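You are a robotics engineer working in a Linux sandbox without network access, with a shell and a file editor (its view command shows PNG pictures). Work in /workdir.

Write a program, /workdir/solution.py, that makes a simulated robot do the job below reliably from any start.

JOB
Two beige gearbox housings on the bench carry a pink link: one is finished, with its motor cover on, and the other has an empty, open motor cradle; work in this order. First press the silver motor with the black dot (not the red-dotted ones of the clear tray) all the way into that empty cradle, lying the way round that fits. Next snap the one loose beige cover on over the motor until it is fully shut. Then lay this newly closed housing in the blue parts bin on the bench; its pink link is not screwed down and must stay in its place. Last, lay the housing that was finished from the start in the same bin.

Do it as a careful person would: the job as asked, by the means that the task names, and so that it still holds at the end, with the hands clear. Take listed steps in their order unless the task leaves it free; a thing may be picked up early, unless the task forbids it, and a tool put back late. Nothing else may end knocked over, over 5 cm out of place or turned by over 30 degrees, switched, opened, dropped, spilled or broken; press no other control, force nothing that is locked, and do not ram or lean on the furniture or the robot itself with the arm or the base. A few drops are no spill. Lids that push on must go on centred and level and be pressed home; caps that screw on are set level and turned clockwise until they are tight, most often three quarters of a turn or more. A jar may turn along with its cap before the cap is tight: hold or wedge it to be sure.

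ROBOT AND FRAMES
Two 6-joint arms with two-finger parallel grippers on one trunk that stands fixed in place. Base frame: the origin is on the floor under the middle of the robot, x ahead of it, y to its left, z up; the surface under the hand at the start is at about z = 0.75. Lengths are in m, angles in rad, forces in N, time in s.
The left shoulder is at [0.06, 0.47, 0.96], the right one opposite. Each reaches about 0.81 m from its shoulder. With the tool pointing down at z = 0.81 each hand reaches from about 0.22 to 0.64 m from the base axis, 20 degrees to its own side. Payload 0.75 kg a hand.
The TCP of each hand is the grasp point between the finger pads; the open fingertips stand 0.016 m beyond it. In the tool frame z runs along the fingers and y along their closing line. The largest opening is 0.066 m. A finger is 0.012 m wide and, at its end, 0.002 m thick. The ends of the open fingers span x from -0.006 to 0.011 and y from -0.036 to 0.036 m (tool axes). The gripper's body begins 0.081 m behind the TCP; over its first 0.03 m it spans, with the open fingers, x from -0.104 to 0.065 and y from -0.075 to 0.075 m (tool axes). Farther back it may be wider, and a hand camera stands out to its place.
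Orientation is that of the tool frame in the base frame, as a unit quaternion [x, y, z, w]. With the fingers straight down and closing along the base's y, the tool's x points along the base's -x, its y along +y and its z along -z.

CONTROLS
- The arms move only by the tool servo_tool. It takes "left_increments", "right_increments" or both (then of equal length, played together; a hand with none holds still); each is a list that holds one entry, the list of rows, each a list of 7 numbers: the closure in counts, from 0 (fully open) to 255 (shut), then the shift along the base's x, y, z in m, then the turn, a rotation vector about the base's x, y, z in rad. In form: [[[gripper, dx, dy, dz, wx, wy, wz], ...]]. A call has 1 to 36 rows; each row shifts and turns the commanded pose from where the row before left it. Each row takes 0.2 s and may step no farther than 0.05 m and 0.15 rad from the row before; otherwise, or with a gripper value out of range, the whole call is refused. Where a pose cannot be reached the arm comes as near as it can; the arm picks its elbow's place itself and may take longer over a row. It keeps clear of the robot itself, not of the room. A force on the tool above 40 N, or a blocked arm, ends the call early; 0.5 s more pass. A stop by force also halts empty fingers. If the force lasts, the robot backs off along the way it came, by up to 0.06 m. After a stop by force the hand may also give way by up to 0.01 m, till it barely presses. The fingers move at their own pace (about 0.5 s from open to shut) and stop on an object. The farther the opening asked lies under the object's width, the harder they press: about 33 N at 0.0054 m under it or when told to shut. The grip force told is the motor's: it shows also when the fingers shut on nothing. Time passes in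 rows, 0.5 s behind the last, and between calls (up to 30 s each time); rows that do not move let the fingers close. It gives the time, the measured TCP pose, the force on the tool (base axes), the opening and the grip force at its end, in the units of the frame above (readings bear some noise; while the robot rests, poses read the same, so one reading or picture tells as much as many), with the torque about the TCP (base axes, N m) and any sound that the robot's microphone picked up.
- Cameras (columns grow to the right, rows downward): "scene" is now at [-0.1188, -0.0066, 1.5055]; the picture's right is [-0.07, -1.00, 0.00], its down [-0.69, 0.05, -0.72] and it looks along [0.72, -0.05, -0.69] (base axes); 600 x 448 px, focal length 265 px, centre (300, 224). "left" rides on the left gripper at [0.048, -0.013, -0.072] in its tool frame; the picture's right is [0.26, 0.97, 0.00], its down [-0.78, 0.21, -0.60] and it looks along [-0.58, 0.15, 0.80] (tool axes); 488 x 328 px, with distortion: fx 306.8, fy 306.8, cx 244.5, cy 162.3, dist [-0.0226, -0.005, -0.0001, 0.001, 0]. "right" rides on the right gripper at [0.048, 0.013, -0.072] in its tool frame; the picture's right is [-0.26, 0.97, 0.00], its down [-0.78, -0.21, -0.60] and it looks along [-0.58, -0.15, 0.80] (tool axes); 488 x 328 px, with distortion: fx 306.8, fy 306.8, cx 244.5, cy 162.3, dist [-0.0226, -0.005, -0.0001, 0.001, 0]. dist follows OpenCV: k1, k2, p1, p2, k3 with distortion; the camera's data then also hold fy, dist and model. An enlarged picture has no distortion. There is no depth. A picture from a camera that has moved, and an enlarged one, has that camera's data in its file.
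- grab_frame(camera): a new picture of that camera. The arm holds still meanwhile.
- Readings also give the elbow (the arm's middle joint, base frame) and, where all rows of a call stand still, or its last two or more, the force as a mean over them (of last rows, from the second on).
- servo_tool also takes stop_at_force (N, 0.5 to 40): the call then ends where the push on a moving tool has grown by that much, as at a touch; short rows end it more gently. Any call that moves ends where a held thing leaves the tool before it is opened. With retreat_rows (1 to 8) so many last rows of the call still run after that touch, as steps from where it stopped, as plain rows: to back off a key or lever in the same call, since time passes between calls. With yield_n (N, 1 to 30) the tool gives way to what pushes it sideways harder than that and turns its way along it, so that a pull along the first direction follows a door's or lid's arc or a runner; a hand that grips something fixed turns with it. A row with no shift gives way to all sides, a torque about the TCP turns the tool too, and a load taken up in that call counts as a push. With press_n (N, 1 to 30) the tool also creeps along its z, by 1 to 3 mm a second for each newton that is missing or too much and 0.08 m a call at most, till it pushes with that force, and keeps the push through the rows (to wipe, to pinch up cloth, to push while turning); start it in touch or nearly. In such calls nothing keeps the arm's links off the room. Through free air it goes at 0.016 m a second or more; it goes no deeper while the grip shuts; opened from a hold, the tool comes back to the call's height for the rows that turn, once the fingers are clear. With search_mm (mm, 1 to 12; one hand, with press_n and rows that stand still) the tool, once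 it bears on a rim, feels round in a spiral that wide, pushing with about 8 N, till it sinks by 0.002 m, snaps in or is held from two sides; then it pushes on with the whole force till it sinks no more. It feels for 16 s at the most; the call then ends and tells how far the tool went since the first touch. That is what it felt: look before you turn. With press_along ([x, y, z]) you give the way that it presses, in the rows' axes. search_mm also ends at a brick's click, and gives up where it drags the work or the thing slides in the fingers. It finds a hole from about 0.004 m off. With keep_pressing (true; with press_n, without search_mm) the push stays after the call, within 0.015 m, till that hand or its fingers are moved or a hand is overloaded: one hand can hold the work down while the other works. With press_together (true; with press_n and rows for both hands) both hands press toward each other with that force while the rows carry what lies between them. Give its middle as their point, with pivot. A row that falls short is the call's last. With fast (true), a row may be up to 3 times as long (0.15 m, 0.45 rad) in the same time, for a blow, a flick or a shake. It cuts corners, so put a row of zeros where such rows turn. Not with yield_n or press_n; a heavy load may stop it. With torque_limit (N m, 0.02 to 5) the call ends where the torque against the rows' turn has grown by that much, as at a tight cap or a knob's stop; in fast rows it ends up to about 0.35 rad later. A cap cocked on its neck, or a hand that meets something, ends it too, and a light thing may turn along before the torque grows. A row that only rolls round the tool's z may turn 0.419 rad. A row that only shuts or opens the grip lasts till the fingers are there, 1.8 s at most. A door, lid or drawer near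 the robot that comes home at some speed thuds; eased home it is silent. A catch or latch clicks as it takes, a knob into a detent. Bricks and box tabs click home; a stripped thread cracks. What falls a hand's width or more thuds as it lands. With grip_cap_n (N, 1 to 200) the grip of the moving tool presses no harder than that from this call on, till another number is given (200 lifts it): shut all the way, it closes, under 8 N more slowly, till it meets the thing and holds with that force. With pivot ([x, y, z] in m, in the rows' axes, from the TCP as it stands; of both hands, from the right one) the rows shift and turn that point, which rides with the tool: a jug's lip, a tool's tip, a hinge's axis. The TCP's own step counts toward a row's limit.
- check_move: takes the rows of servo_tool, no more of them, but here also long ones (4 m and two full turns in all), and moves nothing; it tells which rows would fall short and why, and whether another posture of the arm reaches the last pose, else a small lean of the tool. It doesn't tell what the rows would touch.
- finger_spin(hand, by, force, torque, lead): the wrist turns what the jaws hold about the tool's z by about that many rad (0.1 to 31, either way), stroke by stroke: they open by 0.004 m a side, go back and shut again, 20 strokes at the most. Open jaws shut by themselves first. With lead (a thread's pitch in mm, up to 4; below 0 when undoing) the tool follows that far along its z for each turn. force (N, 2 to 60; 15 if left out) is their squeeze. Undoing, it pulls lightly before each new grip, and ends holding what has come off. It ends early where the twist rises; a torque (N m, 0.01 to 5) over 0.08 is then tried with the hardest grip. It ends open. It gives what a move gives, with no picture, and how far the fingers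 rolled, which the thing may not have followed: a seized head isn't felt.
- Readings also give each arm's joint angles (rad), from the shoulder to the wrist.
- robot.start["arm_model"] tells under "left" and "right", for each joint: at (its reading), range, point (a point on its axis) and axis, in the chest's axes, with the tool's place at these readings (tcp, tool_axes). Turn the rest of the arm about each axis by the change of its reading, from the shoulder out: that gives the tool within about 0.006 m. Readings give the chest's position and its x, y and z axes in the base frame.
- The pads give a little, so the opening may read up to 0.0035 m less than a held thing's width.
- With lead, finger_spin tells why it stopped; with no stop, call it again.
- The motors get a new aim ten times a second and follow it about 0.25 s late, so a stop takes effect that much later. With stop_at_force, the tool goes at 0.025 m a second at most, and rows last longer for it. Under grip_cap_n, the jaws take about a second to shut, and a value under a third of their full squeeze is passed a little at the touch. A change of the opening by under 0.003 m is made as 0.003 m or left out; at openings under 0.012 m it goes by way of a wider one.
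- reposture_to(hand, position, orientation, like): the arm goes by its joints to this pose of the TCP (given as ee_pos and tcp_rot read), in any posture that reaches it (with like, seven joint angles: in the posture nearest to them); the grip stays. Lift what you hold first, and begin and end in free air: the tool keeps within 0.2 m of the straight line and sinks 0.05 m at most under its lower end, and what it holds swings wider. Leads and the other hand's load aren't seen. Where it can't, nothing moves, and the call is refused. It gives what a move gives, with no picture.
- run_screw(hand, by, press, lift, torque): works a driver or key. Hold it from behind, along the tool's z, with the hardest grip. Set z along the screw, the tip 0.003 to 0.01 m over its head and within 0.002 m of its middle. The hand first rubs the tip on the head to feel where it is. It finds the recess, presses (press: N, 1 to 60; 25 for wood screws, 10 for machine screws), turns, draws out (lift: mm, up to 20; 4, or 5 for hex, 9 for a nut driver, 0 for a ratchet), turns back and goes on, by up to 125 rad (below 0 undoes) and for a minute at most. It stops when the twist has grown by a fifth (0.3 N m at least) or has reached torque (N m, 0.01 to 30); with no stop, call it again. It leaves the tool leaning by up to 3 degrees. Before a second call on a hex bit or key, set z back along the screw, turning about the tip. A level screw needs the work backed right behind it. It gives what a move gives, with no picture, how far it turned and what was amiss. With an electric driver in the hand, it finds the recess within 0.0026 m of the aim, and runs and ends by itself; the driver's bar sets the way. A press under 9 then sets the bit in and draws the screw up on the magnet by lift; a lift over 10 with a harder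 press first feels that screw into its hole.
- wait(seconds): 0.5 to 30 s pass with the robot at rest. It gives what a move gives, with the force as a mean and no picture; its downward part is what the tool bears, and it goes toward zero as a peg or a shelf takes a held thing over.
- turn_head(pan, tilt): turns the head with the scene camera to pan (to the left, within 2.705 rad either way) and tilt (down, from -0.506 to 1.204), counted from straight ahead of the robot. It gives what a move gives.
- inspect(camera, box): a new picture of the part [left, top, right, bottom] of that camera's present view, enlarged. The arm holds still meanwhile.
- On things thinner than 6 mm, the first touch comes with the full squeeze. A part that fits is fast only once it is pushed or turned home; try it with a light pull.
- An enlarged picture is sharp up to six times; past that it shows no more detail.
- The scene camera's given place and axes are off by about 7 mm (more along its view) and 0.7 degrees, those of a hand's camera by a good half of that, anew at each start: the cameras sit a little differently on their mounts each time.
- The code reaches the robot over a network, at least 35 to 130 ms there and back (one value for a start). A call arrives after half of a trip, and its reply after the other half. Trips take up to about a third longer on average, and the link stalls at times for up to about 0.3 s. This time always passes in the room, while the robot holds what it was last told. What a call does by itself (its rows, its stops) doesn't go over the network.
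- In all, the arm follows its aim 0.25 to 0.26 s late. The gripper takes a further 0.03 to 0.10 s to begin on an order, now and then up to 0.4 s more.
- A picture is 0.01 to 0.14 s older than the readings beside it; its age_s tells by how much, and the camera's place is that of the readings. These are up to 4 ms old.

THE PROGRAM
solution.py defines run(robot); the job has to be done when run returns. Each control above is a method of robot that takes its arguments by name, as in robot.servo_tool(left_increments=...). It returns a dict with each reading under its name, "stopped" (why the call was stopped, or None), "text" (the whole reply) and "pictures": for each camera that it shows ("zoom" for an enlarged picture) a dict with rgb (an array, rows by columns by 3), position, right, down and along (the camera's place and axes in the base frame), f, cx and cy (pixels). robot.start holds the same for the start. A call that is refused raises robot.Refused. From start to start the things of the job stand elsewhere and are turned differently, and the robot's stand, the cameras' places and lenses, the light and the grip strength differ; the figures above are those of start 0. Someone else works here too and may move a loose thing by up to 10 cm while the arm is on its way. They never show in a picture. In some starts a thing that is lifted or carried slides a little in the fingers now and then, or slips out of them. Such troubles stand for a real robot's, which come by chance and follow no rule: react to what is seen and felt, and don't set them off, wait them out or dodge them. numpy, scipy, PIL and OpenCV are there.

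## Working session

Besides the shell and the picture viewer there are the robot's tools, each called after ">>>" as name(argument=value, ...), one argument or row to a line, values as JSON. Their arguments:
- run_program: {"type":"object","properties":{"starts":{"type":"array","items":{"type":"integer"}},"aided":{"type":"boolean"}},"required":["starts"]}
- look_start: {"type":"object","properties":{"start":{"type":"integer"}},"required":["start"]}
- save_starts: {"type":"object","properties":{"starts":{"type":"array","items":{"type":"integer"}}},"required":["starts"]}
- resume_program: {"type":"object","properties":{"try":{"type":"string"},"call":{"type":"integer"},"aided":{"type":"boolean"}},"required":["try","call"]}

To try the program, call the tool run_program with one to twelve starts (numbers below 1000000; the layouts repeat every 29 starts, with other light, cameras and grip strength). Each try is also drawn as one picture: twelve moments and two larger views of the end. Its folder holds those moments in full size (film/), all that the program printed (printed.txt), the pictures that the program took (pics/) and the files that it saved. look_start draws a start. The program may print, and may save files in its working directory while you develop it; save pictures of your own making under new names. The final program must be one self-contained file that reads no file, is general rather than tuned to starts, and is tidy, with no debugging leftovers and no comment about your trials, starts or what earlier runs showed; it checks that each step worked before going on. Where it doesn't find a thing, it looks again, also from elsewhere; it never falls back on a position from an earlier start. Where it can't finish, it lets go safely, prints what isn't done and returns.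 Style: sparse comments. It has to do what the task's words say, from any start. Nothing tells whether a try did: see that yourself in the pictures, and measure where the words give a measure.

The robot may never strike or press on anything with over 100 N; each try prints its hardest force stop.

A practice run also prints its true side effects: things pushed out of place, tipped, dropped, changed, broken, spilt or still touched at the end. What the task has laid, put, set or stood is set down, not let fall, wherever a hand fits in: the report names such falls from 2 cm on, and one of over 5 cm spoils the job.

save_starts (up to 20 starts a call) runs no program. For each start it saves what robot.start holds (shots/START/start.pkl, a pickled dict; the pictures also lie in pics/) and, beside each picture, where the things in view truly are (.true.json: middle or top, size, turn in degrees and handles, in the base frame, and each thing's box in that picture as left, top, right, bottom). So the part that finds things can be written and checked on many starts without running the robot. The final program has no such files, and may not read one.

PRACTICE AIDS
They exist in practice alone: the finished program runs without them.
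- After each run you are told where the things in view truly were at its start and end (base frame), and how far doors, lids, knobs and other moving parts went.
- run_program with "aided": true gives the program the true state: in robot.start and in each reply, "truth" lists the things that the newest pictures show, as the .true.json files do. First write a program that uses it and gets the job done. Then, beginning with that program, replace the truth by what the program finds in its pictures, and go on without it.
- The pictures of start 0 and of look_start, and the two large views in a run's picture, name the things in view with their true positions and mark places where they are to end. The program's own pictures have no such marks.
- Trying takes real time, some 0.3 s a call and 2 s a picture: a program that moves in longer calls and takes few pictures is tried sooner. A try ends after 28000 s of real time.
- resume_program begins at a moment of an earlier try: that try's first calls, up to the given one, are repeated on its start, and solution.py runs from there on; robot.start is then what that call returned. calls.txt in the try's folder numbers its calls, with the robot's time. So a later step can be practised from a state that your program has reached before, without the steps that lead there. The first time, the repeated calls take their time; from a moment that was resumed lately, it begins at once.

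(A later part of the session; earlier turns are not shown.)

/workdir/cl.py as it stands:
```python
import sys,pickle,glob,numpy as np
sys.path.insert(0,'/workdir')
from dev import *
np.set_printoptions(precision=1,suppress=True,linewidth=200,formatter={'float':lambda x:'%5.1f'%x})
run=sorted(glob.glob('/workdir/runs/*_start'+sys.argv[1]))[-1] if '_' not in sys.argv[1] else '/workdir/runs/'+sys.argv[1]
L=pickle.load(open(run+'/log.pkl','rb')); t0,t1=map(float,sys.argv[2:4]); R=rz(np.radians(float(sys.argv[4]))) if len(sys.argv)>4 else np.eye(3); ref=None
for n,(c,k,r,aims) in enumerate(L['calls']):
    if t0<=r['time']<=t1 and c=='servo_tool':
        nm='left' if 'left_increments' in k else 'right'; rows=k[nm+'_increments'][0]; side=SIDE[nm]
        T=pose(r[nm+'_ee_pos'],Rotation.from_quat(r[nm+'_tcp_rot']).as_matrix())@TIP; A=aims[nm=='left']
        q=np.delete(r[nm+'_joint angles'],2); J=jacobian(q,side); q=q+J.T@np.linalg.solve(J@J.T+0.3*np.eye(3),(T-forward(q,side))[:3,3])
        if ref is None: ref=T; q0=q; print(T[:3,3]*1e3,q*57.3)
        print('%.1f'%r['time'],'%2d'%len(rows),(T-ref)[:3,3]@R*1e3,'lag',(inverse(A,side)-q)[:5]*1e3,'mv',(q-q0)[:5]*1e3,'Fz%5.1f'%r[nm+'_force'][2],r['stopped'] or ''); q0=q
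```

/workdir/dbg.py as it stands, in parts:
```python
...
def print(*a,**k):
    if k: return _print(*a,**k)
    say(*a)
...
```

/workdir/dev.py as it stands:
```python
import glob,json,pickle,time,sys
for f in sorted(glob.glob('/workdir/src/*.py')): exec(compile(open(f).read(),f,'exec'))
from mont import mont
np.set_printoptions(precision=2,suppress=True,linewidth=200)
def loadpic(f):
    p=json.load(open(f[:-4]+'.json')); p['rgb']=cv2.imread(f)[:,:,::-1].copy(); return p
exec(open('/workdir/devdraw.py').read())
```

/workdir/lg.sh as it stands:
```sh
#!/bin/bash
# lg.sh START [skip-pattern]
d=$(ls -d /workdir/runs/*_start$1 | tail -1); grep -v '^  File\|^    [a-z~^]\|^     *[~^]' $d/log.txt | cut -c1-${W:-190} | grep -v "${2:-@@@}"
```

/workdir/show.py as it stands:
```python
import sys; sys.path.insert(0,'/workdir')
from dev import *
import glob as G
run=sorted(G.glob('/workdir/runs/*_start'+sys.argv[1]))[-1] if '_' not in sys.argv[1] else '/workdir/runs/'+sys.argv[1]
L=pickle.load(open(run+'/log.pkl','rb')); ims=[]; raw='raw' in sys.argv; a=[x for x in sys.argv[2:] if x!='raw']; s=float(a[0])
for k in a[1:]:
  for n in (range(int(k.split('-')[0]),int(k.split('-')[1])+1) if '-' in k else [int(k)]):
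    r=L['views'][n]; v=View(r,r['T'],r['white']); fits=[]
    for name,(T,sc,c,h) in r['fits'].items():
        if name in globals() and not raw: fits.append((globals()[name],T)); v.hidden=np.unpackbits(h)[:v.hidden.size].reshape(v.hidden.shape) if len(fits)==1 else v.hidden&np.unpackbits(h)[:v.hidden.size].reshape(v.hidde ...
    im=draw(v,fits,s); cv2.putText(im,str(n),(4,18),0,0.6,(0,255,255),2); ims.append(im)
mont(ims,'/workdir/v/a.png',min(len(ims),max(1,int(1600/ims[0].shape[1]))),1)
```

>>> run_program(
  starts=[1,3,5,14],
)

```text
start 1: the program ran to its end; ended at 224 s after 136 calls; force stops 0; side effects: none; picture: runs/028_start1/film.png
truly, at the start (base frame, m): black-dotted motor middle [0.249, -0.078, 0.757], turned 157.0 degrees; motor cradle of the housing with a loose link top [0.349, -0.103, 0.752], turned 1.0 degrees; housing with a loose link middle [0.366, -0.139, 0.761], turned 1.0 degrees; pin bin top [0.52, -0.01, 0.754], turned 90.0 degrees; closed motor housing middle [0.316, 0.22, 0.761], turned -80.0 degrees; motor cover middle [0.37, 0.1, 0.756], turned 90.0 degrees; crank link middle [0.335, 0.209, 0.767], turned -80.0 degrees; washer-head screw middle [0.332, 0.219, 0.766], turned -80.0 degrees; motor cover middle [0.357, 0.23, 0.767], turned -80.0 degrees; toy motor middle [0.349, 0.241, 0.759], turned -80.0 degrees; pin bin middle [0.52, -0.01, 0.787], turned 90.0 degrees; bare housing middle [0.511, 0.246, 0.761], turned 81.0 degrees; crank link middle [0.379, -0.122, 0.767], turned 1.0 degrees; reject dish middle [0.49, -0.165, 0.762], turned 90.0 degrees; marker pen middle [0.56, -0.17, 0.759], turned 102.0 degrees; screw tray middle [0.565, 0.375, 0.758], turned 93.0 degrees
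truly, at the end (base frame, m): black-dotted motor middle [0.396, -0.092, 0.769], turned 0.0 degrees; motor cradle of the housing with a loose link top [0.393, -0.1, 0.752], turned -22.0 degrees; housing with a loose link middle [0.394, -0.139, 0.761], turned -22.0 degrees; pin bin top [0.52, -0.01, 0.754], turned 90.0 degrees; closed motor housing middle [0.316, 0.22, 0.761], turned -80.0 degrees; bare housing middle [0.509, 0.497, 0.761], turned 94.0 degrees; toy motor middle [0.349, 0.241, 0.759], turned -80.0 degrees; motor cover middle [0.357, 0.23, 0.767], turned -80.0 degrees; washer-head screw middle [0.332, 0.219, 0.766], turned -80.0 degrees; bare housing middle [0.514, 0.565, 0.761], turned 87.0 degrees; crank link middle [0.335, 0.209, 0.767], turned -80.0 degrees; parts scale middle [0.545, -0.37, 0.759], turned 90.0 degrees; screw tray middle [0.565, 0.375, 0.758], turned 93.0 degrees; washer-head screw middle [0.557, 0.344, 0.756], turned -118.0 degrees; ink pad middle [0.525, -0.625, 0.758], turned 90.0 degrees; washer-head screw middle [0.571, 0.354, 0.756], turned 2.0 degrees
truly, parts that move: parts scale tare button slides from 0 (shut) to 2 (open) mm: -0 at the start, -0 to -0 on the way, -0 at the end
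EXC <run_path>.Trouble: the motor is not to be seen

start 3: the program ran to its end; ended at 435 s after 299 calls; force stops 0; side effects: parts bin was pushed out of place; picture: runs/028_start3/film.png
truly, at the start (base frame, m): black-dotted motor middle [0.428, -0.084, 0.757], turned -148.0 degrees; motor cradle of the housing with a loose link top [0.339, -0.127, 0.752], turned -11.0 degrees; housing with a loose link middle [0.348, -0.165, 0.761], turned -11.0 degrees; pin bin top [0.57, -0.06, 0.754], turned 90.0 degrees; closed motor housing middle [0.292, 0.073, 0.761], turned 27.0 degrees; motor cover middle [0.27, 0.109, 0.767], turned 27.0 degrees; washer-head screw middle [0.288, 0.089, 0.766], turned 27.0 degrees; crank link middle [0.296, 0.094, 0.767], turned 27.0 degrees; toy motor middle [0.261, 0.098, 0.759], turned 27.0 degrees; crank link middle [0.364, -0.152, 0.767], turned -11.0 degrees; motor cover middle [0.42, 0.05, 0.756], turned 90.0 degrees; reject dish middle [0.54, -0.215, 0.762], turned 90.0 degrees; pin bin middle [0.57, -0.06, 0.787], turned 90.0 degrees; bare housing middle [0.561, 0.196, 0.761], turned 81.0 degrees; marker pen middle [0.61, -0.22, 0.759], turned 102.0 degrees
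truly, at the end (base frame, m): black-dotted motor middle [0.483, -0.102, 0.763], turned 178.0 degrees; motor cradle of the housing with a loose link top [0.482, -0.102, 0.756], turned 178.0 degrees; housing with a loose link middle [0.468, -0.065, 0.765], turned 178.0 degrees; pin bin top [0.504, -0.063, 0.754], turned 89.0 degrees; closed motor housing middle [0.294, 0.074, 0.761], turned 27.0 degrees; bare housing middle [0.559, 0.448, 0.761], turned 94.0 degrees; bare housing middle [0.564, 0.515, 0.761], turned 87.0 degrees; parts scale middle [0.595, -0.42, 0.759], turned 90.0 degrees; reject dish middle [0.54, -0.215, 0.762], turned 90.0 degrees; screw tray middle [0.615, 0.325, 0.758], turned 93.0 degrees; rubber stamp middle [0.65, -0.57, 0.789], turned -180.0 degrees; ink pad middle [0.576, -0.675, 0.758], turned 90.0 degrees; motor cover middle [0.273, 0.11, 0.767], turned 27.0 degrees; screwdriver power supply middle [0.58, 0.74, 0.78], turned 90.0 degrees; crank link middle [0.299, 0.095, 0.767], turned 27.0 degrees; toy motor middle [0.264, 0.1, 0.759], turned 27.0 degrees
truly, parts that move: parts scale tare button slides from 0 (shut) to 2 (open) mm: -0 at the start, -0 to -0 on the way, -0 at the end

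start 5: the program ran to its end; ended at 580 s after 450 calls; force stops 0; side effects: parts bin was pushed out of place; picture: runs/028_start5/film.png
truly, at the start (base frame, m): black-dotted motor middle [0.321, 0.016, 0.757], turned 16.0 degrees; motor cradle of the housing with a loose link top [0.299, -0.184, 0.752], turned -132.0 degrees; housing with a loose link middle [0.262, -0.172, 0.761], turned -132.0 degrees; pin bin top [0.555, 0.052, 0.754], turned -169.0 degrees; closed motor housing middle [0.278, 0.245, 0.761], turned -62.0 degrees; motor cover middle [0.42, 0.1, 0.756], turned 90.0 degrees; motor cover middle [0.314, 0.267, 0.767], turned -62.0 degrees; pin bin middle [0.555, 0.052, 0.787], turned -169.0 degrees; bare housing middle [0.561, 0.246, 0.761], turned 81.0 degrees; crank link middle [0.265, -0.193, 0.767], turned -132.0 degrees; screw tray middle [0.615, 0.375, 0.758], turned 93.0 degrees; reject dish middle [0.54, -0.165, 0.762], turned 90.0 degrees; marker pen middle [0.61, -0.17, 0.759], turned 102.0 degrees; bare housing middle [0.559, 0.497, 0.761], turned 94.0 degrees
truly, at the end (base frame, m): motor cradle of the housing with a loose link top [0.368, -0.22, 0.752], turned -170.0 degrees; housing with a loose link middle [0.347, -0.188, 0.761], turned -170.0 degrees; pin bin top [0.409, 0.046, 0.754], turned -170.0 degrees; closed motor housing middle [0.278, 0.245, 0.761], turned -62.0 degrees; toy motor middle [0.303, 0.276, 0.759], turned -62.0 degrees; motor cover middle [0.314, 0.267, 0.767], turned -62.0 degrees; washer-head screw middle [0.293, 0.249, 0.766], turned -62.0 degrees; motor cover middle [0.357, -0.228, 0.767], turned -171.0 degrees; crank link middle [0.299, 0.241, 0.767], turned -62.0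 degrees; bare housing middle [0.559, 0.497, 0.761], turned 94.0 degrees; bare housing middle [0.564, 0.565, 0.761], turned 87.0 degrees; parts scale middle [0.595, -0.37, 0.759], turned 90.0 degrees; screw tray middle [0.615, 0.375, 0.758], turned 93.0 degrees; ink pad middle [0.575, -0.625, 0.758], turned 90.0 degrees; rubber stamp middle [0.65, -0.52, 0.789], turned -180.0 degrees; bare housing middle [0.561, 0.246, 0.761], turned 81.0 degrees
truly, parts that move: parts scale tare button slides from 0 (shut) to 2 (open) mm: -0 at the start, -0 to -0 on the way, -0 at the end

start 14: the program ran to its end; ended at 312 s after 216 calls; force stops 0; side effects: link was pushed out of place; picture: runs/028_start14/film.png
truly, at the start (base frame, m): black-dotted motor middle [0.406, -0.051, 0.757], turned -70.0 degrees; motor cradle of the housing with a loose link top [0.262, -0.051, 0.752], turned 18.0 degrees; housing with a loose link middle [0.288, -0.08, 0.761], turned 18.0 degrees; pin bin top [0.573, 0.022, 0.754], turned 179.0 degrees; closed motor housing middle [0.344, 0.238, 0.761], turned -97.0 degrees; motor cover middle [0.385, 0.236, 0.767], turned -97.0 degrees; crank link middle [0.358, 0.223, 0.767], turned -97.0 degrees; washer-head screw middle [0.359, 0.233, 0.766], turned -97.0 degrees; toy motor middle [0.381, 0.249, 0.759], turned -97.0 degrees; motor cover middle [0.42, 0.1, 0.756], turned 90.0 degrees; bare housing middle [0.561, 0.246, 0.761], turned 81.0 degrees; reject dish middle [0.54, -0.165, 0.762], turned 90.0 degrees; pin bin middle [0.573, 0.022, 0.787], turned 179.0 degrees; marker pen middle [0.61, -0.17, 0.759], turned 102.0 degrees; screw tray middle [0.615, 0.375, 0.758], turned 93.0 degrees; bare housing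 middle [0.559, 0.497, 0.761], turned 94.0 degrees
truly, at the end (base frame, m): black-dotted motor middle [0.314, -0.114, 0.761], turned -14.0 degrees; motor cradle of the housing with a loose link top [0.314, -0.114, 0.752], turned -14.0 degrees; housing with a loose link middle [0.32, -0.153, 0.761], turned -14.0 degrees; pin bin top [0.573, 0.022, 0.754], turned 179.0 degrees; closed motor housing middle [0.344, 0.238, 0.761], turned -97.0 degrees; crank link middle [0.333, -0.146, 0.762], turned -101.0 degrees; reject dish middle [0.54, -0.165, 0.762], turned 90.0 degrees; washer-head screw middle [0.359, 0.233, 0.766], turned -97.0 degrees; toy motor middle [0.381, 0.249, 0.759], turned -97.0 degrees; motor cover middle [0.385, 0.236, 0.767], turned -97.0 degrees; crank link middle [0.358, 0.223, 0.767], turned -97.0 degrees; marker pen middle [0.61, -0.17, 0.759], turned 102.0 degrees; motor cover middle [0.42, 0.1, 0.756], turned 90.0 degrees; bare housing middle [0.559, 0.497, 0.761], turned 94.0 degrees; pin bin middle [0.573, 0.022, 0.787], turned 179.0 degrees; parts scale middle [0.595, -0.37, 0.759], turned 90.0 degrees
truly, parts that move: parts scale tare button slides from 0 (shut) to 2 (open) mm: -0 at the start, -0 to -0 on the way, -0 at the end
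```

```bash
cd /workdir; ./lg.sh 1 'identify\|true_up\|feel\|sight' | head -60; echo; ./lg.sh 14 'identify\|true_up' | tail -n +9 | cut -c1-170| grep -v 'feel\|sight.*MOTOR.*HOUS' | head -70
```

```text
  72.6 route motor right cost 1.1 tilt 7 lean 0.0 w20 -> (350.6 -89.8 761.6 | 1.9 t7.2) last=True 
  90.9 take motor width 0.0187 hold (0.1 -1.0 5.3 | -89.9 t6.6) 
 100.3 gauge [-1.  -0.2 57.8] [ 6.7 -0.3 -0.5] H(365.3 -129.5 749.9 | 2.0 t0.0) v22 MOTOR 0.83/175 HOUSING_OPEN 0.96/204 
 105.6 gauge [ 1.6  3.6 16.3] [ 7.9  0.2 -0.2] H(365.0 -129.0 750.0 | 1.9 t0.0) v23 MOTOR 0.83/174 HOUSING_OPEN 0.74/120 
 105.6 line_up wanted [ 1.7  4.3 15.3] [ 8. -0.  0.] 
 112.9 gauge [0.8 2.6 9.8] [ 7.4  1.  -0.2] H(365.0 -129.3 750.0 | 1.8 t0.0) v24 MOTOR 0.82/173 HOUSING_OPEN 0.74/131 
 114.4 gauge [0.2 0.4 8.7] [ 6.2  1.6 -0.6] H(365.1 -131.2 750.1 | 2.1 t0.0) v25 MOTOR 0.82/175 HOUSING_OPEN 0.76/149 
 118.8 gauge [0.7 0.6 7.1] [5.8 1.7 0.2] H(364.2 -131.7 750.1 | 1.5 t0.0) v26 MOTOR 0.82/177 HOUSING_OPEN 0.77/141 
 123.1 examine TROUBLE the housing with the loose link is not where it was v27 HOUSING_OPEN 0.15/156
 123.1 seat_motor TROUBLE the housing with the loose link is not where it was v27 HOUSING_OPEN 0.15/156
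 123.1 the housing with the loose link is not where it was
 130.9 recover DONE 
 137.5 examine TROUBLE the motor is not on the housing v33 HOUSING_OPEN 0.69/292 MOTOR 0.28/299
 137.5 seat_motor TROUBLE the motor is not on the housing v33 HOUSING_OPEN 0.69/292 MOTOR 0.28/299
 137.5 the motor is not on the housing
 223.6 recover TROUBLE the motor is not to be seen v69 
 223.6 Traceback (most recent call last):
<run_path>.Trouble: the motor is not on the housing

During handling of the above exception, another exception occurred:

Traceback (most recent call last):
<run_path>.Trouble: the motor is not to be seen


  78.8 sight right housing  (298.8 -66.3 749.9 | 18.6 t0.2) v27 HOUSING_OPEN 0.88/382 
  83.9 sight right housing  (298.6 -67.6 750.1 | 18.7 t0.4) v28 HOUSING_OPEN 0.91/457 
  99.9 sight left finished (360.3 259.0 750.0 | -97.3 t0.2) v29 HOUSING_SHUT 0.90/445 
 107.2 sight left finished (360.7 257.7 749.9 | -97.0 t0.5) v30 HOUSING_SHUT 0.78/372 
 114.8 sight left finished (360.0 259.1 749.8 | -96.1 t1.2) v31 HOUSING_SHUT 0.97/366 
 118.0 sight left finished (360.0 258.3 750.1 | -96.6 t0.5) v32 HOUSING_SHUT 0.78/496 
 118.0 route motor right cost 1.9 tilt -7 lean 0.0 w20 -> (273.7 -34.7 761.6 | 18.7 t7.2) last=True 
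 129.4 sight right motor (422.6 -35.2 751.1 | -69.4 t0.1) v33 MOTOR 0.90/301 
 133.1 sight right motor (422.6 -35.8 750.6 | -69.5 t0.1) v34 MOTOR 0.94/276 
 141.7 take motor width 0.0189 hold (0.2 0.5 4.9 | 89.7 t7.1) 
 146.3 gauge [-0.7 -2.6 58.5] [6.9 0.5 0.4] H(299.7 -66.3 750.2 | 18.7 t0.0) v35 MOTOR 0.96/170 HOUSING_OPEN 0.93/141 
 154.9 gauge [ 2.3  4.1 15.7] [ 7.6  0.  -0.2] H(299.2 -66.2 750.1 | 18.6 t0.0) v36 MOTOR 0.95/170 HOUSING_OPEN 0.84/114 
 154.9 line_up wanted [ 1.8  4.1 15.3] [ 8. -0. -0.] 
 161.7 gauge [ 1.3  2.2 10. ] [ 7.1  0.5 -0.2] H(299.3 -66.0 750.1 | 18.7 t0.0) v37 MOTOR 0.95/169 HOUSING_OPEN 0.86/98 
 164.7 gauge [ 1.  -0.5  8.9] [ 5.8  0.6 -0.7] H(299.9 -68.2 750.2 | 19.0 t0.0) v38 MOTOR 0.95/171 HOUSING_OPEN 0.91/98 
 176.6 gauge [ 0.8 -0.2  8. ] [ 8.9 -0.1 -0.9] H(299.6 -67.3 749.9 | 19.1 t0.0) v39 MOTOR 0.95/173 HOUSING_OPEN 0.92/96 
 178.4 gauge [ 2.2  3.4 20.6] [ 9.3 -0.7 -1.1] H(300.0 -67.6 750.1 | 19.3 t0.0) v40 MOTOR 0.96/172 HOUSING_OPEN 0.86/120 
 184.8 gauge [ 1.   3.5 15.6] [ 8.1  0.1 -0. ] H(299.8 -67.4 749.9 | 19.2 t0.0) v41 MOTOR 0.96/173 HOUSING_OPEN 0.86/114 
 187.1 gauge [ 1.9  5.5 15.5] [ 8.3  0.1 -0.2] H(299.8 -67.5 749.9 | 19.3 t0.0) v42 MOTOR 0.96/173 HOUSING_OPEN 0.84/112 
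 192.4 gauge [ 2.5  4.  14.7] [ 8.3 -0.  -0.1] H(299.9 -67.4 750.2 | 19.2 t0.0) v43 MOTOR 0.96/173 HOUSING_OPEN 0.87/110 
 192.4 line_up wanted [ 2.2  4.4 15.1] [8. 0. 0.] 
 195.1 gauge [ 0.3  1.9 10.1] [ 7.7  0.7 -0.1] H(299.7 -67.4 749.8 | 19.2 t0.0) v44 MOTOR 0.95/173 HOUSING_OPEN 0.91/94 
 198.2 gauge [ 1.9 -0.6  9. ] [ 6.2  0.2 -0.5] H(300.9 -70.4 749.8 | 19.7 t0.0) v45 MOTOR 0.95/173 HOUSING_OPEN 0.91/97 
 205.9 gauge [ 0.6 -0.1  6.8] [ 6.2  0.5 -0.6] H(300.5 -71.5 750.1 | 19.7 t0.0) v46 MOTOR 0.94/173 HOUSING_OPEN 0.89/93 
 210.4 sight TROUBLE the housing with the loose link is not where it was v47 HOUSING_OPEN 0.28/143
 210.4 examine TROUBLE the housing with the loose link is not where it was v47 HOUSING_OPEN 0.28/143
 210.4 seat_motor TROUBLE the housing with the loose link is not where it was v47 HOUSING_OPEN 0.28/143
 210.4 the housing with the loose link is not where it was
 241.2 recover DONE cpu 7.0
 246.2 sight TROUBLE the housing with the loose link is not where it was v64 HOUSING_OPEN 0.84/301
 246.2 examine TROUBLE the housing with the loose link is not where it was v64 HOUSING_OPEN 0.84/301
 246.2 seat_motor TROUBLE the housing with the loose link is not where it was v64 HOUSING_OPEN 0.84/301
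 246.2 the housing with the loose link is not where it was
 278.1 recover DONE cpu 7.1
 283.2 sight TROUBLE the housing with the loose link is not where it was v82 HOUSING_OPEN 0.86/298
 283.2 examine TROUBLE the housing with the loose link is not where it was v82 HOUSING_OPEN 0.86/298
 283.2 seat_motor TROUBLE the housing with the loose link is not where it was v82 HOUSING_OPEN 0.86/298
 283.2 the housing with the loose link is not where it was
 311.5 recover DONE cpu 6.2
 311.5 not done: g
```

```bash
cd /workdir && python3 cl.py 1 112 124; python3 cl.py 14 203 211; python3 show.py 1 0.8 26 27 raw
```

```text
[348.7 -103.0 761.6] [ 48.2  33.7  98.9  11.3  40.6 126.9]
112.9  2 [  0.0   0.0   0.0] lag [ -1.7   5.2 -13.1  12.5  -7.8] mv [  0.0   0.0   0.0   0.0   0.0] Fz  0.4 
114.4  4 [ -0.1  -4.2  -0.5] lag [ -1.5   5.4 -13.0   7.4  -8.4] mv [ -0.2  -0.2  -0.1 -21.0  14.0] Fz  1.7 
115.8  4 [ -0.5  -4.7  -1.3] lag [ -1.5  16.1 -11.3   8.4 -11.5] mv [ -0.0   2.3  -1.7  -1.0   3.1] Fz  5.0 
116.8  2 [ -0.0  -4.4  -1.6] lag [ -1.5  17.6 -11.4   8.5  -8.6] mv [ -0.0   0.3   0.1  -0.0  -3.0] Fz  4.4 
117.8  2 [  0.0  -4.3  -2.3] lag [ -1.5  17.4 -11.4   8.4  -6.5] mv [  0.0   1.9  -0.1   0.0  -2.0] Fz  5.7 
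118.8  2 [ -0.2  -4.4  -2.2] lag [ -1.5   4.6 -11.2   8.4  -8.5] mv [  0.0  -0.1  -0.2   0.0   1.9] Fz  1.0 
119.9  2 [  0.1  -3.9  -2.1] lag [ -1.7   4.6 -11.1   8.4  -6.4] mv [  0.2  -0.1  -0.1   0.1  -2.0] Fz  1.2 
121.4  5 [  1.3  -2.2  20.1] lag [ -0.5  -4.5  -5.8  11.1 -10.3] mv [  1.6 -44.1 -11.9 -11.1  50.1] Fz -1.9 
123.1  5 [  0.7   4.1  24.1] lag [ -4.3  -4.7 -11.0   7.5 -13.5] mv [ 89.4  88.9 -197.2 -233.8 259.0] Fz -1.6 
[264.7 -54.2 760.7] [ 60.9  35.4  95.1   9.3  46.1 -56.8]
203.9  2 [  0.0   0.0   0.0] lag [  6.9  14.1   1.4 -10.2 -26.4] mv [  0.0   0.0   0.0   0.0   0.0] Fz  5.5 
204.9  2 [ -0.8  -1.2  -1.4] lag [  6.8  12.8   1.2 -10.2 -29.5] mv [  0.1   3.0   0.1   0.0   3.1] Fz  4.9 
205.9  2 [ -0.8  -1.2  -1.4] lag [  6.7  -0.2   1.3  -9.2 -29.5] mv [  0.1  -0.0  -0.0  -1.0   0.0] Fz  1.6 
207.2  2 [ -0.8  -0.8  -1.2] lag [  6.8  -0.4   3.2 -10.2 -31.5] mv [ -0.1   0.2  -1.9   1.0   2.0] Fz  2.1 
208.9  5 [  0.9   1.9  21.7] lag [  8.4 -10.5   4.0  -7.2 -22.5] mv [  2.7 -43.6 -12.2 -14.1  45.0] Fz -2.2 
210.4  4 [  2.8  -5.4  27.4] lag [  8.9  -9.6   4.6 -17.8 -26.3] mv [ 61.1  24.2 -75.2 -200.0 137.8] Fz -0.4 
```

View /workdir/v/a.png

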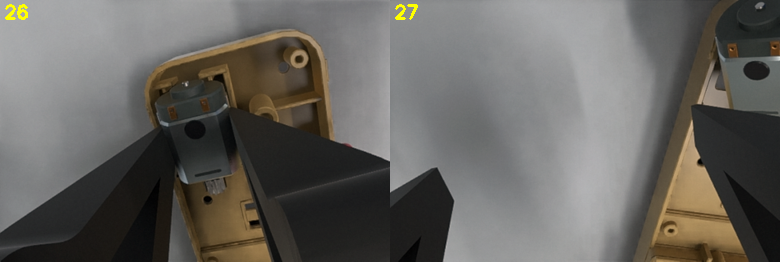

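```bash
cd /workdir && cat > wd.py <<'E'
import sys,pickle,glob,numpy as np
run=sorted(glob.glob('/workdir/runs/*_start'+sys.argv[1]))[-1] if '_' not in sys.argv[1] else '/workdir/runs/'+sys.argv[1]
L=pickle.load(open(run+'/log.pkl','rb')); t0,t1=map(float,sys.argv[2:4])
for n,(c,k,r,aims) in enumerate(L['calls']):
    if t0<=r['time']<=t1 and c=='servo_tool':
        nm='left' if 'left_increments' in k else 'right'
        print('%.1f'%r['time'],nm,k[nm+'_increments'][0][0][0],r[nm+'_width'],r[nm+'_grip_force'],r[nm+'_force'],r.get('heard'))
E
python3 wd.py 1 117 124; python3 wd.py 14 204 211; python3 wd.py 027_start3 152 159; ls runs/028_start1 runs/028_start1/film; grep -n ' 11[89]\.\| 12[0-3]\.' runs/028_start1/calls.txt | cut -c1-150; ./lg.sh 3 'identify\|true_up\|feel\|sight' | cut -c1-150; ./lg.sh 5 'identify\|true_up\|feel\|sight' | cut -c1-150
```

```text
117.8 right 255 0.0187 23.1 [-1.9, -1.4, 5.7] None
118.8 right 255 0.0187 23.7 [2.3, 1.8, 1.0] None
119.9 right 162 0.022 0.1 [4.1, 3.1, 1.2] None
121.4 right 162 0.0216 0.1 [-1.9, -0.2, -1.9] None
123.1 right 23 0.0598 0.1 [-4.3, -5.0, -1.6] None
204.9 right 255 0.0189 23.0 [-7.0, -12.3, 4.9] None
205.9 right 255 0.0189 22.3 [-4.3, -8.4, 1.6] None
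207.2 right 162 0.0212 0.0 [-4.2, -7.2, 2.1] None
208.9 right 162 0.0212 0.1 [5.4, 8.2, -2.2] None
210.4 right 23 0.0227 0.1 [2.4, 2.5, -0.4] None
152.8 right 255 0.0187 23.1 [-1.7, -1.6, 0.1] None
154.1 right 255 0.0187 23.1 [0.1, 0.8, 0.0] None
155.4 right 162 0.0222 0.1 [0.9, 0.1, 0.7] None
156.9 right 162 0.0238 0.1 [5.2, 6.2, -1.4] None
158.2 right 23 0.0598 0.1 [2.2, 3.2, -2.7] None
runs/028_start1:
calls.txt
film
film.png
log.pkl
log.txt
pics
printed.txt
solution.py

runs/028_start1/film:
00_0s.png
01_14s.png
02_34s.png
03_59s.png
04_81s.png
05_97s.png
06_116s.png
07_131s.png
08_154s.png
09_176s.png
10_197s.png
11_224s.png
70:70 118.8 s servo_tool
71:71 118.8 s inspect
72:72 119.9 s servo_tool
73:73 121.4 s servo_tool
74:74 123.1 s servo_tool
75:75 123.2 s inspect
  70.3 detour motor right cost 9.5 tilt 14 lean -0.2 w20 -> (370.0 -50.0 750.0 | -120.0 t0.0) 
  70.3 route motor right cost 9.5 tilt 14 lean -0.2 w20 -> (370.0 -50.0 750.0 | -120.0 t0.0) last=False 
  95.8 take motor width 0.0187 hold (-0.0 -0.4 5.8 | -10.5 t18.1) 
 106.8 lay right (370.0 -50.0 750.0 | -120.0 t0.0) 
 106.8 route motor right cost 0.8 tilt 0 lean 0.0 w20 -> (339.5 -126.7 761.7 | -10.7 t7.2) last=True 
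 126.9 take motor width 0.0187 hold (-0.7 -0.1 6.5 | -137.4 t0.2) 
 135.0 gauge [-2.2  0.6 58. ] [7.2 1.9 0.1] H(345.3 -167.9 750.4 | -10.6 t0.0) v26 MOTOR 0.91/225 HOUSING_OPEN 0.99/131 
 140.1 gauge [ 0.9  4.6 14.7] [ 7.7  0.6 -0.1] H(345.4 -167.7 750.0 | -10.5 t0.0) v27 MOTOR 0.92/217 HOUSING_OPEN 0.88/118 
 140.1 line_up wanted [ 1.2  4.5 14.9] [ 8. -0.  0.] 
 150.3 gauge [ 0.   2.3 10.3] [ 7.1  1.  -0.3] H(344.9 -167.6 749.8 | -10.3 t0.0) v28 MOTOR 0.92/217 HOUSING_OPEN 0.86/102 
 151.8 gauge [ 0.6 -0.7 10.3] [ 5.7  0.7 -0.4] H(344.9 -169.3 749.9 | -10.1 t0.0) v29 MOTOR 0.93/215 HOUSING_OPEN 0.90/101 
 156.1 gauge [ 0.5 -0.1  6.4] [ 5.8  0.6 -0.4] H(344.3 -170.5 750.0 | -10.3 t0.0) v30 MOTOR 0.86/224 HOUSING_OPEN 0.88/96 
 160.1 examine motor right [-0.1 -0.6  2. ] [-0.   0.3 -0.2] snapped=False v31 HOUSING_OPEN 0.93/205 MOTOR 0.88/280 
 164.2 bear_on 0 [-0.47  0.42  0.31] [-3.34, -4.34, 6.26] 
 165.6 bear_on 3 [-0.71  0.28  0.45] [0.53, 1.24, 11.73] 
 166.9 !! None ['heard: snap']
 166.9 bear_on 6 [-0.18  0.53  1.84] [4.07, 5.27, 13.79] 
 168.3 bear_on 9 [0.12 0.13 1.91] [4.22, 6.2, 16.13] 
 169.7 bear_on 0 [0.85 0.47 2.7 ] [-2.86, -3.46, 4.72] 
 172.4 examine motor right [-0.2 -0.6  0.9] [-0.3  0.4 -0.2] snapped=True v32 HOUSING_OPEN 0.95/230 MOTOR 0.88/301 
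 172.4 seat_motor DONE cpu 3.4
 172.4 detour cover left cost 4.5 tilt -7 lean 0.0 w52 -> (290.0 -50.0 750.0 | 30.0 t0.0) 
 172.4 route cover left cost 4.5 tilt -7 lean 0.0 w52 -> (290.0 -50.0 750.0 | 30.0 t0.0) last=False 
 196.6 take cover width 0.0513 hold (-0.8 -7.0 5.5 | -96.2 t7.1) 
 209.0 lay left (290.0 -50.0 750.0 | 30.0 t0.0) 
 209.0 route cover right cost 0.2 tilt 0 lean 0.0 w52 -> (354.4 -129.8 759.9 | -11.1 t0.0) last=True 
 229.4 take cover width 0.0513 hold (-0.2 -7.4 6.6 | -153.6 t0.2) 
 232.6 gauge [-0.3  0.5 21.1] [-3.3  0.3 -0.3] H(346.8 -171.8 750.1 | -10.9 t0.0) v38 COVER 0.68/275 HOUSING_OPEN 0.98/63 
 243.5 gauge [1.9 1.6 7.4] [0.5 0.2 0.5] H(346.3 -171.9 750.0 | -10.9 t0.0) v39 COVER 0.81/275 HOUSING_OPEN 0.95/60 
 246.5 gauge [1.6 1.3 9.1] [ 0.4  0.2 -0.9] H(346.1 -171.5 750.1 | -10.7 t0.0) v40 COVER 0.80/275 HOUSING_OPEN 0.98/60 
 255.2 gauge [0.1 1.  8.3] [ 0.6  0.2 -0.5] H(346.2 -171.9 750.0 | -10.8 t0.0) v41 COVER 0.79/275 HOUSING_OPEN 0.98/63 
 258.1 gauge [0.7 1.2 8.8] [ 0.2  0.1 -1. ] H(346.2 -171.9 749.9 | -10.7 t0.0) v42 COVER 0.78/275 HOUSING_OPEN 0.98/62 
 258.1 line_up wanted [0.7 1.3 8. ] [0. 0. 0.] 
 264.4 gauge [-0.4 -1.   4.1] [-0.3  0.4 -0.9] H(346.1 -171.7 749.9 | -10.8 t0.0) v43 COVER 0.79/275 HOUSING_OPEN 0.89/76 
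 268.4 examine cover right [-0.4 -1.2 -0.5] [ 0.2  0.1 -0.7] snapped=False v44 HOUSING_OPEN 1.00/66 COVER 0.88/313 
 273.1 !! None ['heard: snap']
 274.5 bear_on 0 [ 0.16  0.11 -1.65] [0.96, 0.56, 10.02] 
 275.9 bear_on 3 [ 0.06  0.05 -1.56] [-1.87, -1.92, 13.74] 
 277.2 bear_on 6 [ 0.17  0.12 -1.35] [-2.16, -2.52, 15.91] 
 278.6 bear_on 9 [ 0.11  0.12 -1.2 ] [-1.47, -1.49, 18.84] 
 279.9 bear_on 0 [ 0.05  0.09 -0.7 ] [1.82, 1.77, 9.8] 
 282.8 examine cover right [ 0.1  0.  -0.6] [ 0.4  0.1 -0.7] snapped=True v45 HOUSING_OPEN 0.98/64 COVER 0.91/313 
 282.8 snap_cover DONE cpu 4.1
 312.0 take blue bin width 0.0027 hold (-0.8 98.9 58.2 | -178.6 t7.2) 
 318.3 slide_bin (504.1 -65.4 750.0 | 89.3 t0.0) -> (504.5 -67.1 749.8 | 89.0 t0.0) 
 318.3 fetch_bin DONE cpu 2.7
 318.3 route housing  right cost 4.5 tilt 7 lean 0.0 w52 -> (469.4 -70.4 753.8 | 179.0 t0.0) last=True 
 335.0 take housing  width 0.051 hold (-0.7 -11.2 4.4 | 88.6 t7.0) 
 356.5 lay right (469.7 -71.8 753.7 | 178.2 t0.0) 
 356.5 stow_fresh DONE 
 356.5 detour finished left cost 11.6 tilt 0 lean 0.0 w52 -> (290.0 50.0 750.0 | 0.0 t0.0) cpu 4.2
 356.5 route finished right cost 12.0 tilt 20 lean 0.0 w52 -> (539.8 -70.1 753.7 | -1.8 t0.0) last=True cpu 4.2
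 375.0 take finished width 0.0513 hold (1.3 -9.9 6.5 | -92.6 t20.4) cpu 4.5
 381.6 stow_finished TROUBLE the blue bin is not where it was v59 HOUSING_SHUT 0.76/178 BIN 0.42/22
 381.6 the blue bin is not where it was
 405.2 lay right (290.1 67.9 750.0 | 27.2 t0.0) 
 411.4 recover DONE 
 411.4 detour finished none cpu 10.2
 411.4 route finished none last=True cpu 10.3
 411.4 take TROUBLE there is no way to move the finished housing v62 HOUSING_SHUT 0.74/495 HOUSING_OPEN 0.50/526
 411.4 stow_finished TROUBLE there is no way to move the finished housing v62 HOUSING_SHUT 0.74/495 HOUSING_OPEN 0.50/526
 411.4 there is no way to move the finished housing
 411.4 recover DONE 
 411.4 detour finished none cpu 10.2
 411.4 route finished none last=True cpu 10.3
 411.4 take TROUBLE there is no way to move the finished housing v65 HOUSING_SHUT 0.74/495 HOUSING_OPEN 0.49/526
 411.4 stow_finished TROUBLE there is no way to move the finished housing v65 HOUSING_SHUT 0.74/495 HOUSING_OPEN 0.49/526
 411.4 there is no way to move the finished housing
 411.4 recover DONE 
 411.4 not done: g
  68.6 route motor right cost 2.1 tilt 7 lean 0.0 w20 -> (304.2 -193.6 761.9 | -132.1 t7.2) last=True 
  89.2 take motor width 0.0188 hold (0.2 -0.5 5.9 | -90.9 t7.0) 
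  99.8 gauge [-0.8 -0.5 59.5] [-7.4 -0.8 -0.3] H(267.1 -176.9 750.1 | -132.1 t0.0) v21 MOTOR 0.82/180 HOUSING_OPEN 0.93/161 
 106.0 gauge [-3.1 -3.5 14.2] [-8.1 -0.   0.1] H(267.5 -177.2 750.3 | -132.1 t0.0) v22 MOTOR 0.84/180 HOUSING_OPEN 0.89/184 
 106.0 line_up wanted [-2.9 -3.2 14.5] [-8. -0. -0.] 
 115.0 gauge [-0.1 -5.2  9.4] [-8.2 -0.8  0.3] H(267.5 -176.9 750.3 | -132.2 t0.0) v23 MOTOR 0.79/180 HOUSING_OPEN 0.88/174 
 116.4 gauge [-0.5  0.4  9.6] [-6.2 -0.5  0.7] H(269.0 -178.3 750.3 | -132.7 t0.0) v24 MOTOR 0.82/180 HOUSING_OPEN 0.91/169 
 123.6 gauge [0.2 0.2 6.5] [-6.2 -0.9  0.1] H(268.3 -179.8 750.1 | -132.1 t0.0) v25 MOTOR 0.81/181 HOUSING_OPEN 0.89/166 
 128.0 examine motor right [0.3 0.5 6.9] [-5.7 -1.1  0.1] snapped=False v26 HOUSING_OPEN 0.89/275 MOTOR 0.87/301 
 148.9 lay right (330.0 -150.0 750.0 | -120.0 t0.0) 
 148.9 retake DONE 
 148.9 route motor right cost 0.2 tilt 0 lean 0.0 w20 -> (305.1 -197.5 761.4 | -131.9 t7.2) last=True 
 158.7 take motor width 0.0188 hold (-1.2 0.5 5.4 | -20.0 t0.3) 
 161.2 gauge [-4.2  1.7 58.8] [-6.3  0.   1.6] H(265.8 -181.6 750.3 | -132.1 t0.0) v30 MOTOR 0.92/171 HOUSING_OPEN 0.90/131 
 166.4 gauge [-3.3 -3.2 16. ] [-7.7  0.2  0.1] H(266.2 -181.6 750.5 | -132.3 t0.0) v31 MOTOR 0.93/171 HOUSING_OPEN 0.85/192 
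 166.4 line_up wanted [-2.9 -3.  14.9] [-8.  0. -0.] 
 171.6 gauge [-0.8 -4.2 10.3] [-7.9 -0.4  0.1] H(266.1 -181.9 750.4 | -132.3 t0.0) v32 MOTOR 0.93/171 HOUSING_OPEN 0.87/185 
 174.4 gauge [-0.7  0.8  9.8] [-5.5 -0.5  0.2] H(267.9 -183.4 750.2 | -132.5 t0.0) v33 MOTOR 0.93/171 HOUSING_OPEN 0.91/176 
 180.6 gauge [0.9 0.4 6.3] [-5.7 -0.9 -0. ] H(267.7 -183.8 750.4 | -132.5 t0.0) v34 MOTOR 0.92/170 HOUSING_OPEN 0.88/163 
 185.2 examine TROUBLE the housing with the loose link is not where it was v35 HOUSING_OPEN 0.28/139
 185.2 seat_motor TROUBLE the housing with the loose link is not where it was v35 HOUSING_OPEN 0.28/139
 185.2 the housing with the loose link is not where it was
 190.3 !! None ['heard: thud']
 190.3 recover DONE cpu 2.2
 196.0 examine motor right [0.3 0.7 1.8] [ 0.1  0.  -0.1] snapped=False v41 HOUSING_OPEN 0.84/279 MOTOR 0.93/280 
 202.0 bear_on 0 [-0.99  0.16 -0.25] [3.42, 2.18, 10.74] 
 203.3 bear_on 3 [-1.48 -0.13 -0.15] [5.22, 2.7, 12.92] 
 204.7 bear_on 6 [-1.15 -0.24  0.27] [-2.2, -0.7, 14.99] 
 206.0 !! None ['heard: snap']
 206.0 bear_on 9 [-0.45 -0.56  0.95] [0.16, 0.72, 15.28] 
 207.4 bear_on 12 [-0.5  -0.56  1.01] [3.03, 2.1, 18.86] 
 208.8 bear_on 0 [ 0.19 -0.56  1.89] [-0.97, 1.88, 3.84] 
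 211.6 examine motor right [0.  0.4 0.4] [0.2 0.4 0.2] snapped=True v42 HOUSING_OPEN 0.89/267 MOTOR 0.88/280 
 211.6 seat_motor DONE 
 211.6 detour cover left cost 4.7 tilt 0 lean 0.0 w52 -> (330.0 50.0 750.0 | 0.0 t0.0) 
 211.6 route cover left cost 4.7 tilt 0 lean 0.0 w52 -> (330.0 50.0 750.0 | 0.0 t0.0) last=False 
 231.4 take cover width 0.0513 hold (-0.1 -8.0 6.7 | -145.9 t0.3) 
 247.2 lay left (330.0 50.0 750.0 | 0.0 t0.0) 
 247.2 route cover right cost 3.0 tilt 14 lean 0.0 w52 -> (241.7 -382.2 760.0 | 102.7 t0.0) last=True 
 266.2 take cover width 0.0513 hold (-0.2 -7.0 6.4 | -91.8 t14.1) 
 273.3 gauge [ 1.3 -0.9 24.4] [-1.4 -1.1  0.1] H(283.0 -373.1 749.8 | 102.8 t0.0) v48 COVER 0.90/273 HOUSING_OPEN 0.95/169 
 283.6 gauge [ 0.8 -3.6  7.2] [-0.3  0.1  0.3] H(282.6 -373.0 750.1 | 102.7 t0.0) v49 COVER 0.90/274 HOUSING_OPEN 0.97/157 
 283.6 line_up wanted [ 0.7 -3.2  8. ] [0. 0. 0.] 
 288.8 gauge [-0.7  1.3  4.3] [1.1 0.4 0.2] H(282.7 -372.9 750.2 | 102.7 t0.0) v50 COVER 0.88/273 HOUSING_OPEN 0.97/135 
 293.6 examine cover right [0.6 0.6 0.8] [-5.9 -0.  -0.7] snapped=False v51 HOUSING_OPEN 0.96/98 COVER 0.84/313 
 322.1 lay right (290.0 -200.0 750.0 | 90.0 t0.0) 
 322.1 retake DONE 
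 322.1 route cover right cost 1.5 tilt 7 lean 0.0 w52 -> (241.1 -382.8 759.6 | 102.8 t0.0) last=True 
 331.0 take cover width 0.0513 hold (-0.8 -7.1 6.1 | -93.8 t6.9) 
 336.0 gauge [-2.8  2.  21.8] [-0.3 -0.9  0.1] H(283.0 -373.0 750.0 | 102.6 t0.0) v55 COVER 0.84/275 HOUSING_OPEN 0.97/160 
 342.4 gauge [ 1.1 -4.   8.8] [-2.1 -0.1  0.3] H(282.6 -373.1 750.2 | 102.7 t0.0) v56 COVER 0.77/272 HOUSING_OPEN 0.93/204 
 352.0 gauge [ 0.7 -3.2  8. ] [-0.3 -0.1  0.6] H(282.7 -372.8 750.2 | 102.7 t0.0) v57 COVER 0.84/273 HOUSING_OPEN 0.91/214 
 352.0 line_up wanted [ 0.7 -3.3  8. ] [0. 0. 0.] 
 357.3 gauge [-0.4  1.3  3.6] [2.  0.3 0.4] H(282.9 -373.0 750.2 | 102.5 t0.0) v58 COVER 0.85/274 HOUSING_OPEN 0.94/147 
 361.6 examine cover right [-0.6  0.1  1. ] [-5.7 -0.3  0.2] snapped=False v59 HOUSING_OPEN 0.95/97 COVER 0.83/313 
 386.1 lay right (290.0 -200.0 750.0 | 90.0 t0.0) 
 386.1 retake DONE 
 386.1 route cover right cost 1.5 tilt 7 lean 0.0 w52 -> (241.1 -382.5 759.8 | 102.6 t0.0) last=True 
 393.8 take cover width 0.0513 hold (0.2 -7.5 6.9 | -93.6 t6.7) 
 398.8 gauge [ 0.5  0.5 23.3] [ 0.  -0.9 -0.5] H(283.3 -373.5 749.9 | 103.0 t0.0) v63 COVER 0.74/275 HOUSING_OPEN 0.96/150 
 405.2 gauge [ 1.2 -3.5  8.9] [-2.1 -0.4  0.4] H(282.8 -374.0 750.1 | 103.0 t0.0) v64 COVER 0.76/271 HOUSING_OPEN 0.94/204 
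 411.0 gauge [ 0.5 -2.6  8.2] [-0.3  0.  -0. ] H(283.1 -373.4 750.1 | 103.2 t0.0) v65 COVER 0.83/271 HOUSING_OPEN 0.93/213 
 414.0 gauge [ 0.7 -3.7  8.4] [-0.6  0.1 -0.2] H(282.9 -373.4 750.0 | 103.2 t0.0) v66 COVER 0.82/271 HOUSING_OPEN 0.91/210 
 414.0 line_up wanted [ 0.8 -3.2  8. ] [0. 0. 0.] 
 418.4 gauge [-0.6 -0.8  3.4] [ 2.5  0.6 -0.5] H(283.1 -373.7 750.2 | 103.1 t0.0) v67 COVER 0.86/273 HOUSING_OPEN 0.94/184 
 422.8 examine cover right [-0.1 -1.3 -0.1] [ 2.1 -0.  -0.8] snapped=False v68 HOUSING_OPEN 0.85/140 COVER 0.83/343 
 429.6 !! None ['heard: snap']
 430.9 bear_on 0 [ 1.05  0.31 -1.8 ] [1.92, -1.18, 19.64] 
 432.3 bear_on 0 [ 0.92  0.3  -0.81] [-1.43, -1.22, 18.32] 
 435.0 examine cover right [-0.  -0.3 -0.6] [ 0.5  0.1 -0.7] snapped=True v69 HOUSING_OPEN 0.97/95 COVER 0.83/343 
 435.0 snap_cover DONE cpu 7.3
 462.3 take blue bin width 0.0029 hold (-73.6 -0.1 59.8 | 90.7 t14.1) 
 470.4 slide_bin (421.2 41.0 750.0 | 9.8 t0.0) -> (419.6 41.3 750.0 | 9.8 t0.0) 
 470.4 fetch_bin DONE cpu 3.3
 470.4 route housing  right cost 5.3 tilt 14 lean 0.0 w52 -> (421.7 6.2 754.0 | -80.2 t0.0) last=True 
 490.7 take housing  width 0.051 hold (0.1 -10.0 4.2 | -90.0 t13.9) 
 494.4 !! stopped in row 13 (right hand): the held thing left the tool; the commanded pose is now the measured one []
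 494.4 stow_fresh TROUBLE the right arm stopped: stopped in row 13 (right hand): the held thing left the tool; the commanded pose is now the measured 
 494.4 the right arm stopped: stopped in row 13 (right hand): the held thing left the tool; the commanded pose is now the measured one
 499.1 recover DONE 
 499.1 route housing  right cost 5.1 tilt 14 lean 0.0 w52 -> (423.1 1.8 754.0 | -80.4 t0.0) last=True 
 516.8 take housing  width 0.051 hold (-0.8 -11.0 4.5 | -89.3 t13.9) 
 529.6 stow_fresh TROUBLE the blue bin is not where it was v86 HOUSING_SHUT 0.87/155 BIN 0.26/12
 529.6 the blue bin is not where it was
 548.8 lay right (320.8 -275.5 750.0 | 154.5 t0.0) 
 551.6 recover DONE cpu 2.0
 551.6 route housing  right cost 5.1 tilt 14 lean 0.0 w52 -> (423.1 1.7 754.0 | -80.5 t0.0) last=True 
 569.0 take housing  width 0.051 hold (0.6 -10.6 4.6 | -91.6 t13.8) 
 573.0 !! stopped in row 12 (right hand): the held thing left the tool; the commanded pose is now the measured one []
 573.0 stow_fresh TROUBLE the right arm stopped: stopped in row 12 (right hand): the held thing left the tool; the commanded pose is now the measured 
 573.0 the right arm stopped: stopped in row 12 (right hand): the held thing left the tool; the commanded pose is now the measured one
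 578.8 recover DONE 
 578.8 not done: g
```

```bash
cd /workdir && for s in 1 3 5 14; do d=runs/028_start$s; echo $s $(ls $d/pics/*.png | wc -l) $(stat -c %y $d/solution.py | cut -c12-19) $(ls -tr $d/pics/*.png | head -1 | xargs stat -c %y | cut -c12-19) $(stat -c %y $d/log.pkl | cut -c12-19) $(stat -c %y $d/film.png | cut -c12-19); done; python3 wd.py 5 488 500; python3 wd.py 5 567 579; ./lg.sh 5 | sed -n '/ 490.7 take/,/ 516.8 take/p' | cut -c1-150; python3 show.py 3 1 59 raw; cp v/a.png v/b.png; python3 show.py 5 1 86 raw; python3 -c "
import cv2,numpy as np
a=cv2.imread('/workdir/v/a.png');b=cv2.imread('/workdir/v/b.png');cv2.imwrite('/workdir/v/a.png',np.hstack([b,a]))"
```

```text
1 73 03:46:37 00:00:00 03:54:28 00:00:00
3 72 03:46:36 00:00:00 04:01:55 00:00:00
5 100 03:46:36 00:00:00 04:16:05 00:00:00
14 102 03:46:38 00:00:00 03:59:47 00:00:00
488.0 right 8 0.0636 0.0 [11.3, 5.4, -9.4] None
488.9 right 8 0.0636 0.0 [6.7, 3.8, -2.6] None
490.7 right 255 0.051 23.6 [6.7, 3.2, -0.8] None
494.4 right 255 0.0047 0.0 [3.5, 3.0, -0.1] None
495.7 right 31 0.0581 0.1 [1.8, 1.9, -0.2] None
499.1 right 31 0.0581 0.0 [0.2, 0.1, 1.1] None
567.3 right 8 0.064 0.1 [2.3, 1.4, -1.8] None
569.0 right 255 0.051 23.8 [4.5, 4.2, 0.1] None
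573.0 right 255 0.0 15.2 [-3.3, -5.1, -0.5] None
574.8 right 31 0.0584 0.0 [0.6, 1.7, 1.3] None
578.8 right 31 0.0584 0.1 [-3.3, -1.7, -3.3] None
 490.7 take housing  width 0.051 hold (0.1 -10.0 4.2 | -90.0 t13.9) 
 494.4 !! stopped in row 13 (right hand): the held thing left the tool; the commanded pose is now the measured one []
 494.4 stow_fresh TROUBLE the right arm stopped: stopped in row 13 (right hand): the held thing left the tool; the commanded pose is now the measured 
 494.4 the right arm stopped: stopped in row 13 (right hand): the held thing left the tool; the commanded pose is now the measured one
 499.1 identify blue bin True (421.2 37.0 750.0 | 9.6 t0.0) v81 BIN 0.74/310 
 499.1 identify housing with the loose link True (321.3 -276.7 750.0 | 154.1 t0.0) v82 HOUSING_SHUT 0.73/473 HOUSING_OPEN 0.44/504 
 499.1 identify finished housing True (287.1 245.4 750.0 | -63.2 t0.0) v83 HOUSING_SHUT 0.72/426 HOUSING_OPEN 0.33/457 
 499.1 recover DONE 
 499.1 route housing  right cost 5.1 tilt 14 lean 0.0 w52 -> (423.1 1.8 754.0 | -80.4 t0.0) last=True 
 504.1 sight right housing  (321.0 -275.1 750.1 | 154.4 t0.4) v84 HOUSING_SHUT 0.96/273 
 507.6 sight right housing  (320.9 -275.5 750.3 | 154.5 t0.3) v85 HOUSING_SHUT 0.84/185 
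 516.8 take housing  width 0.051 hold (-0.8 -11.0 4.5 | -89.3 t13.9) 
```

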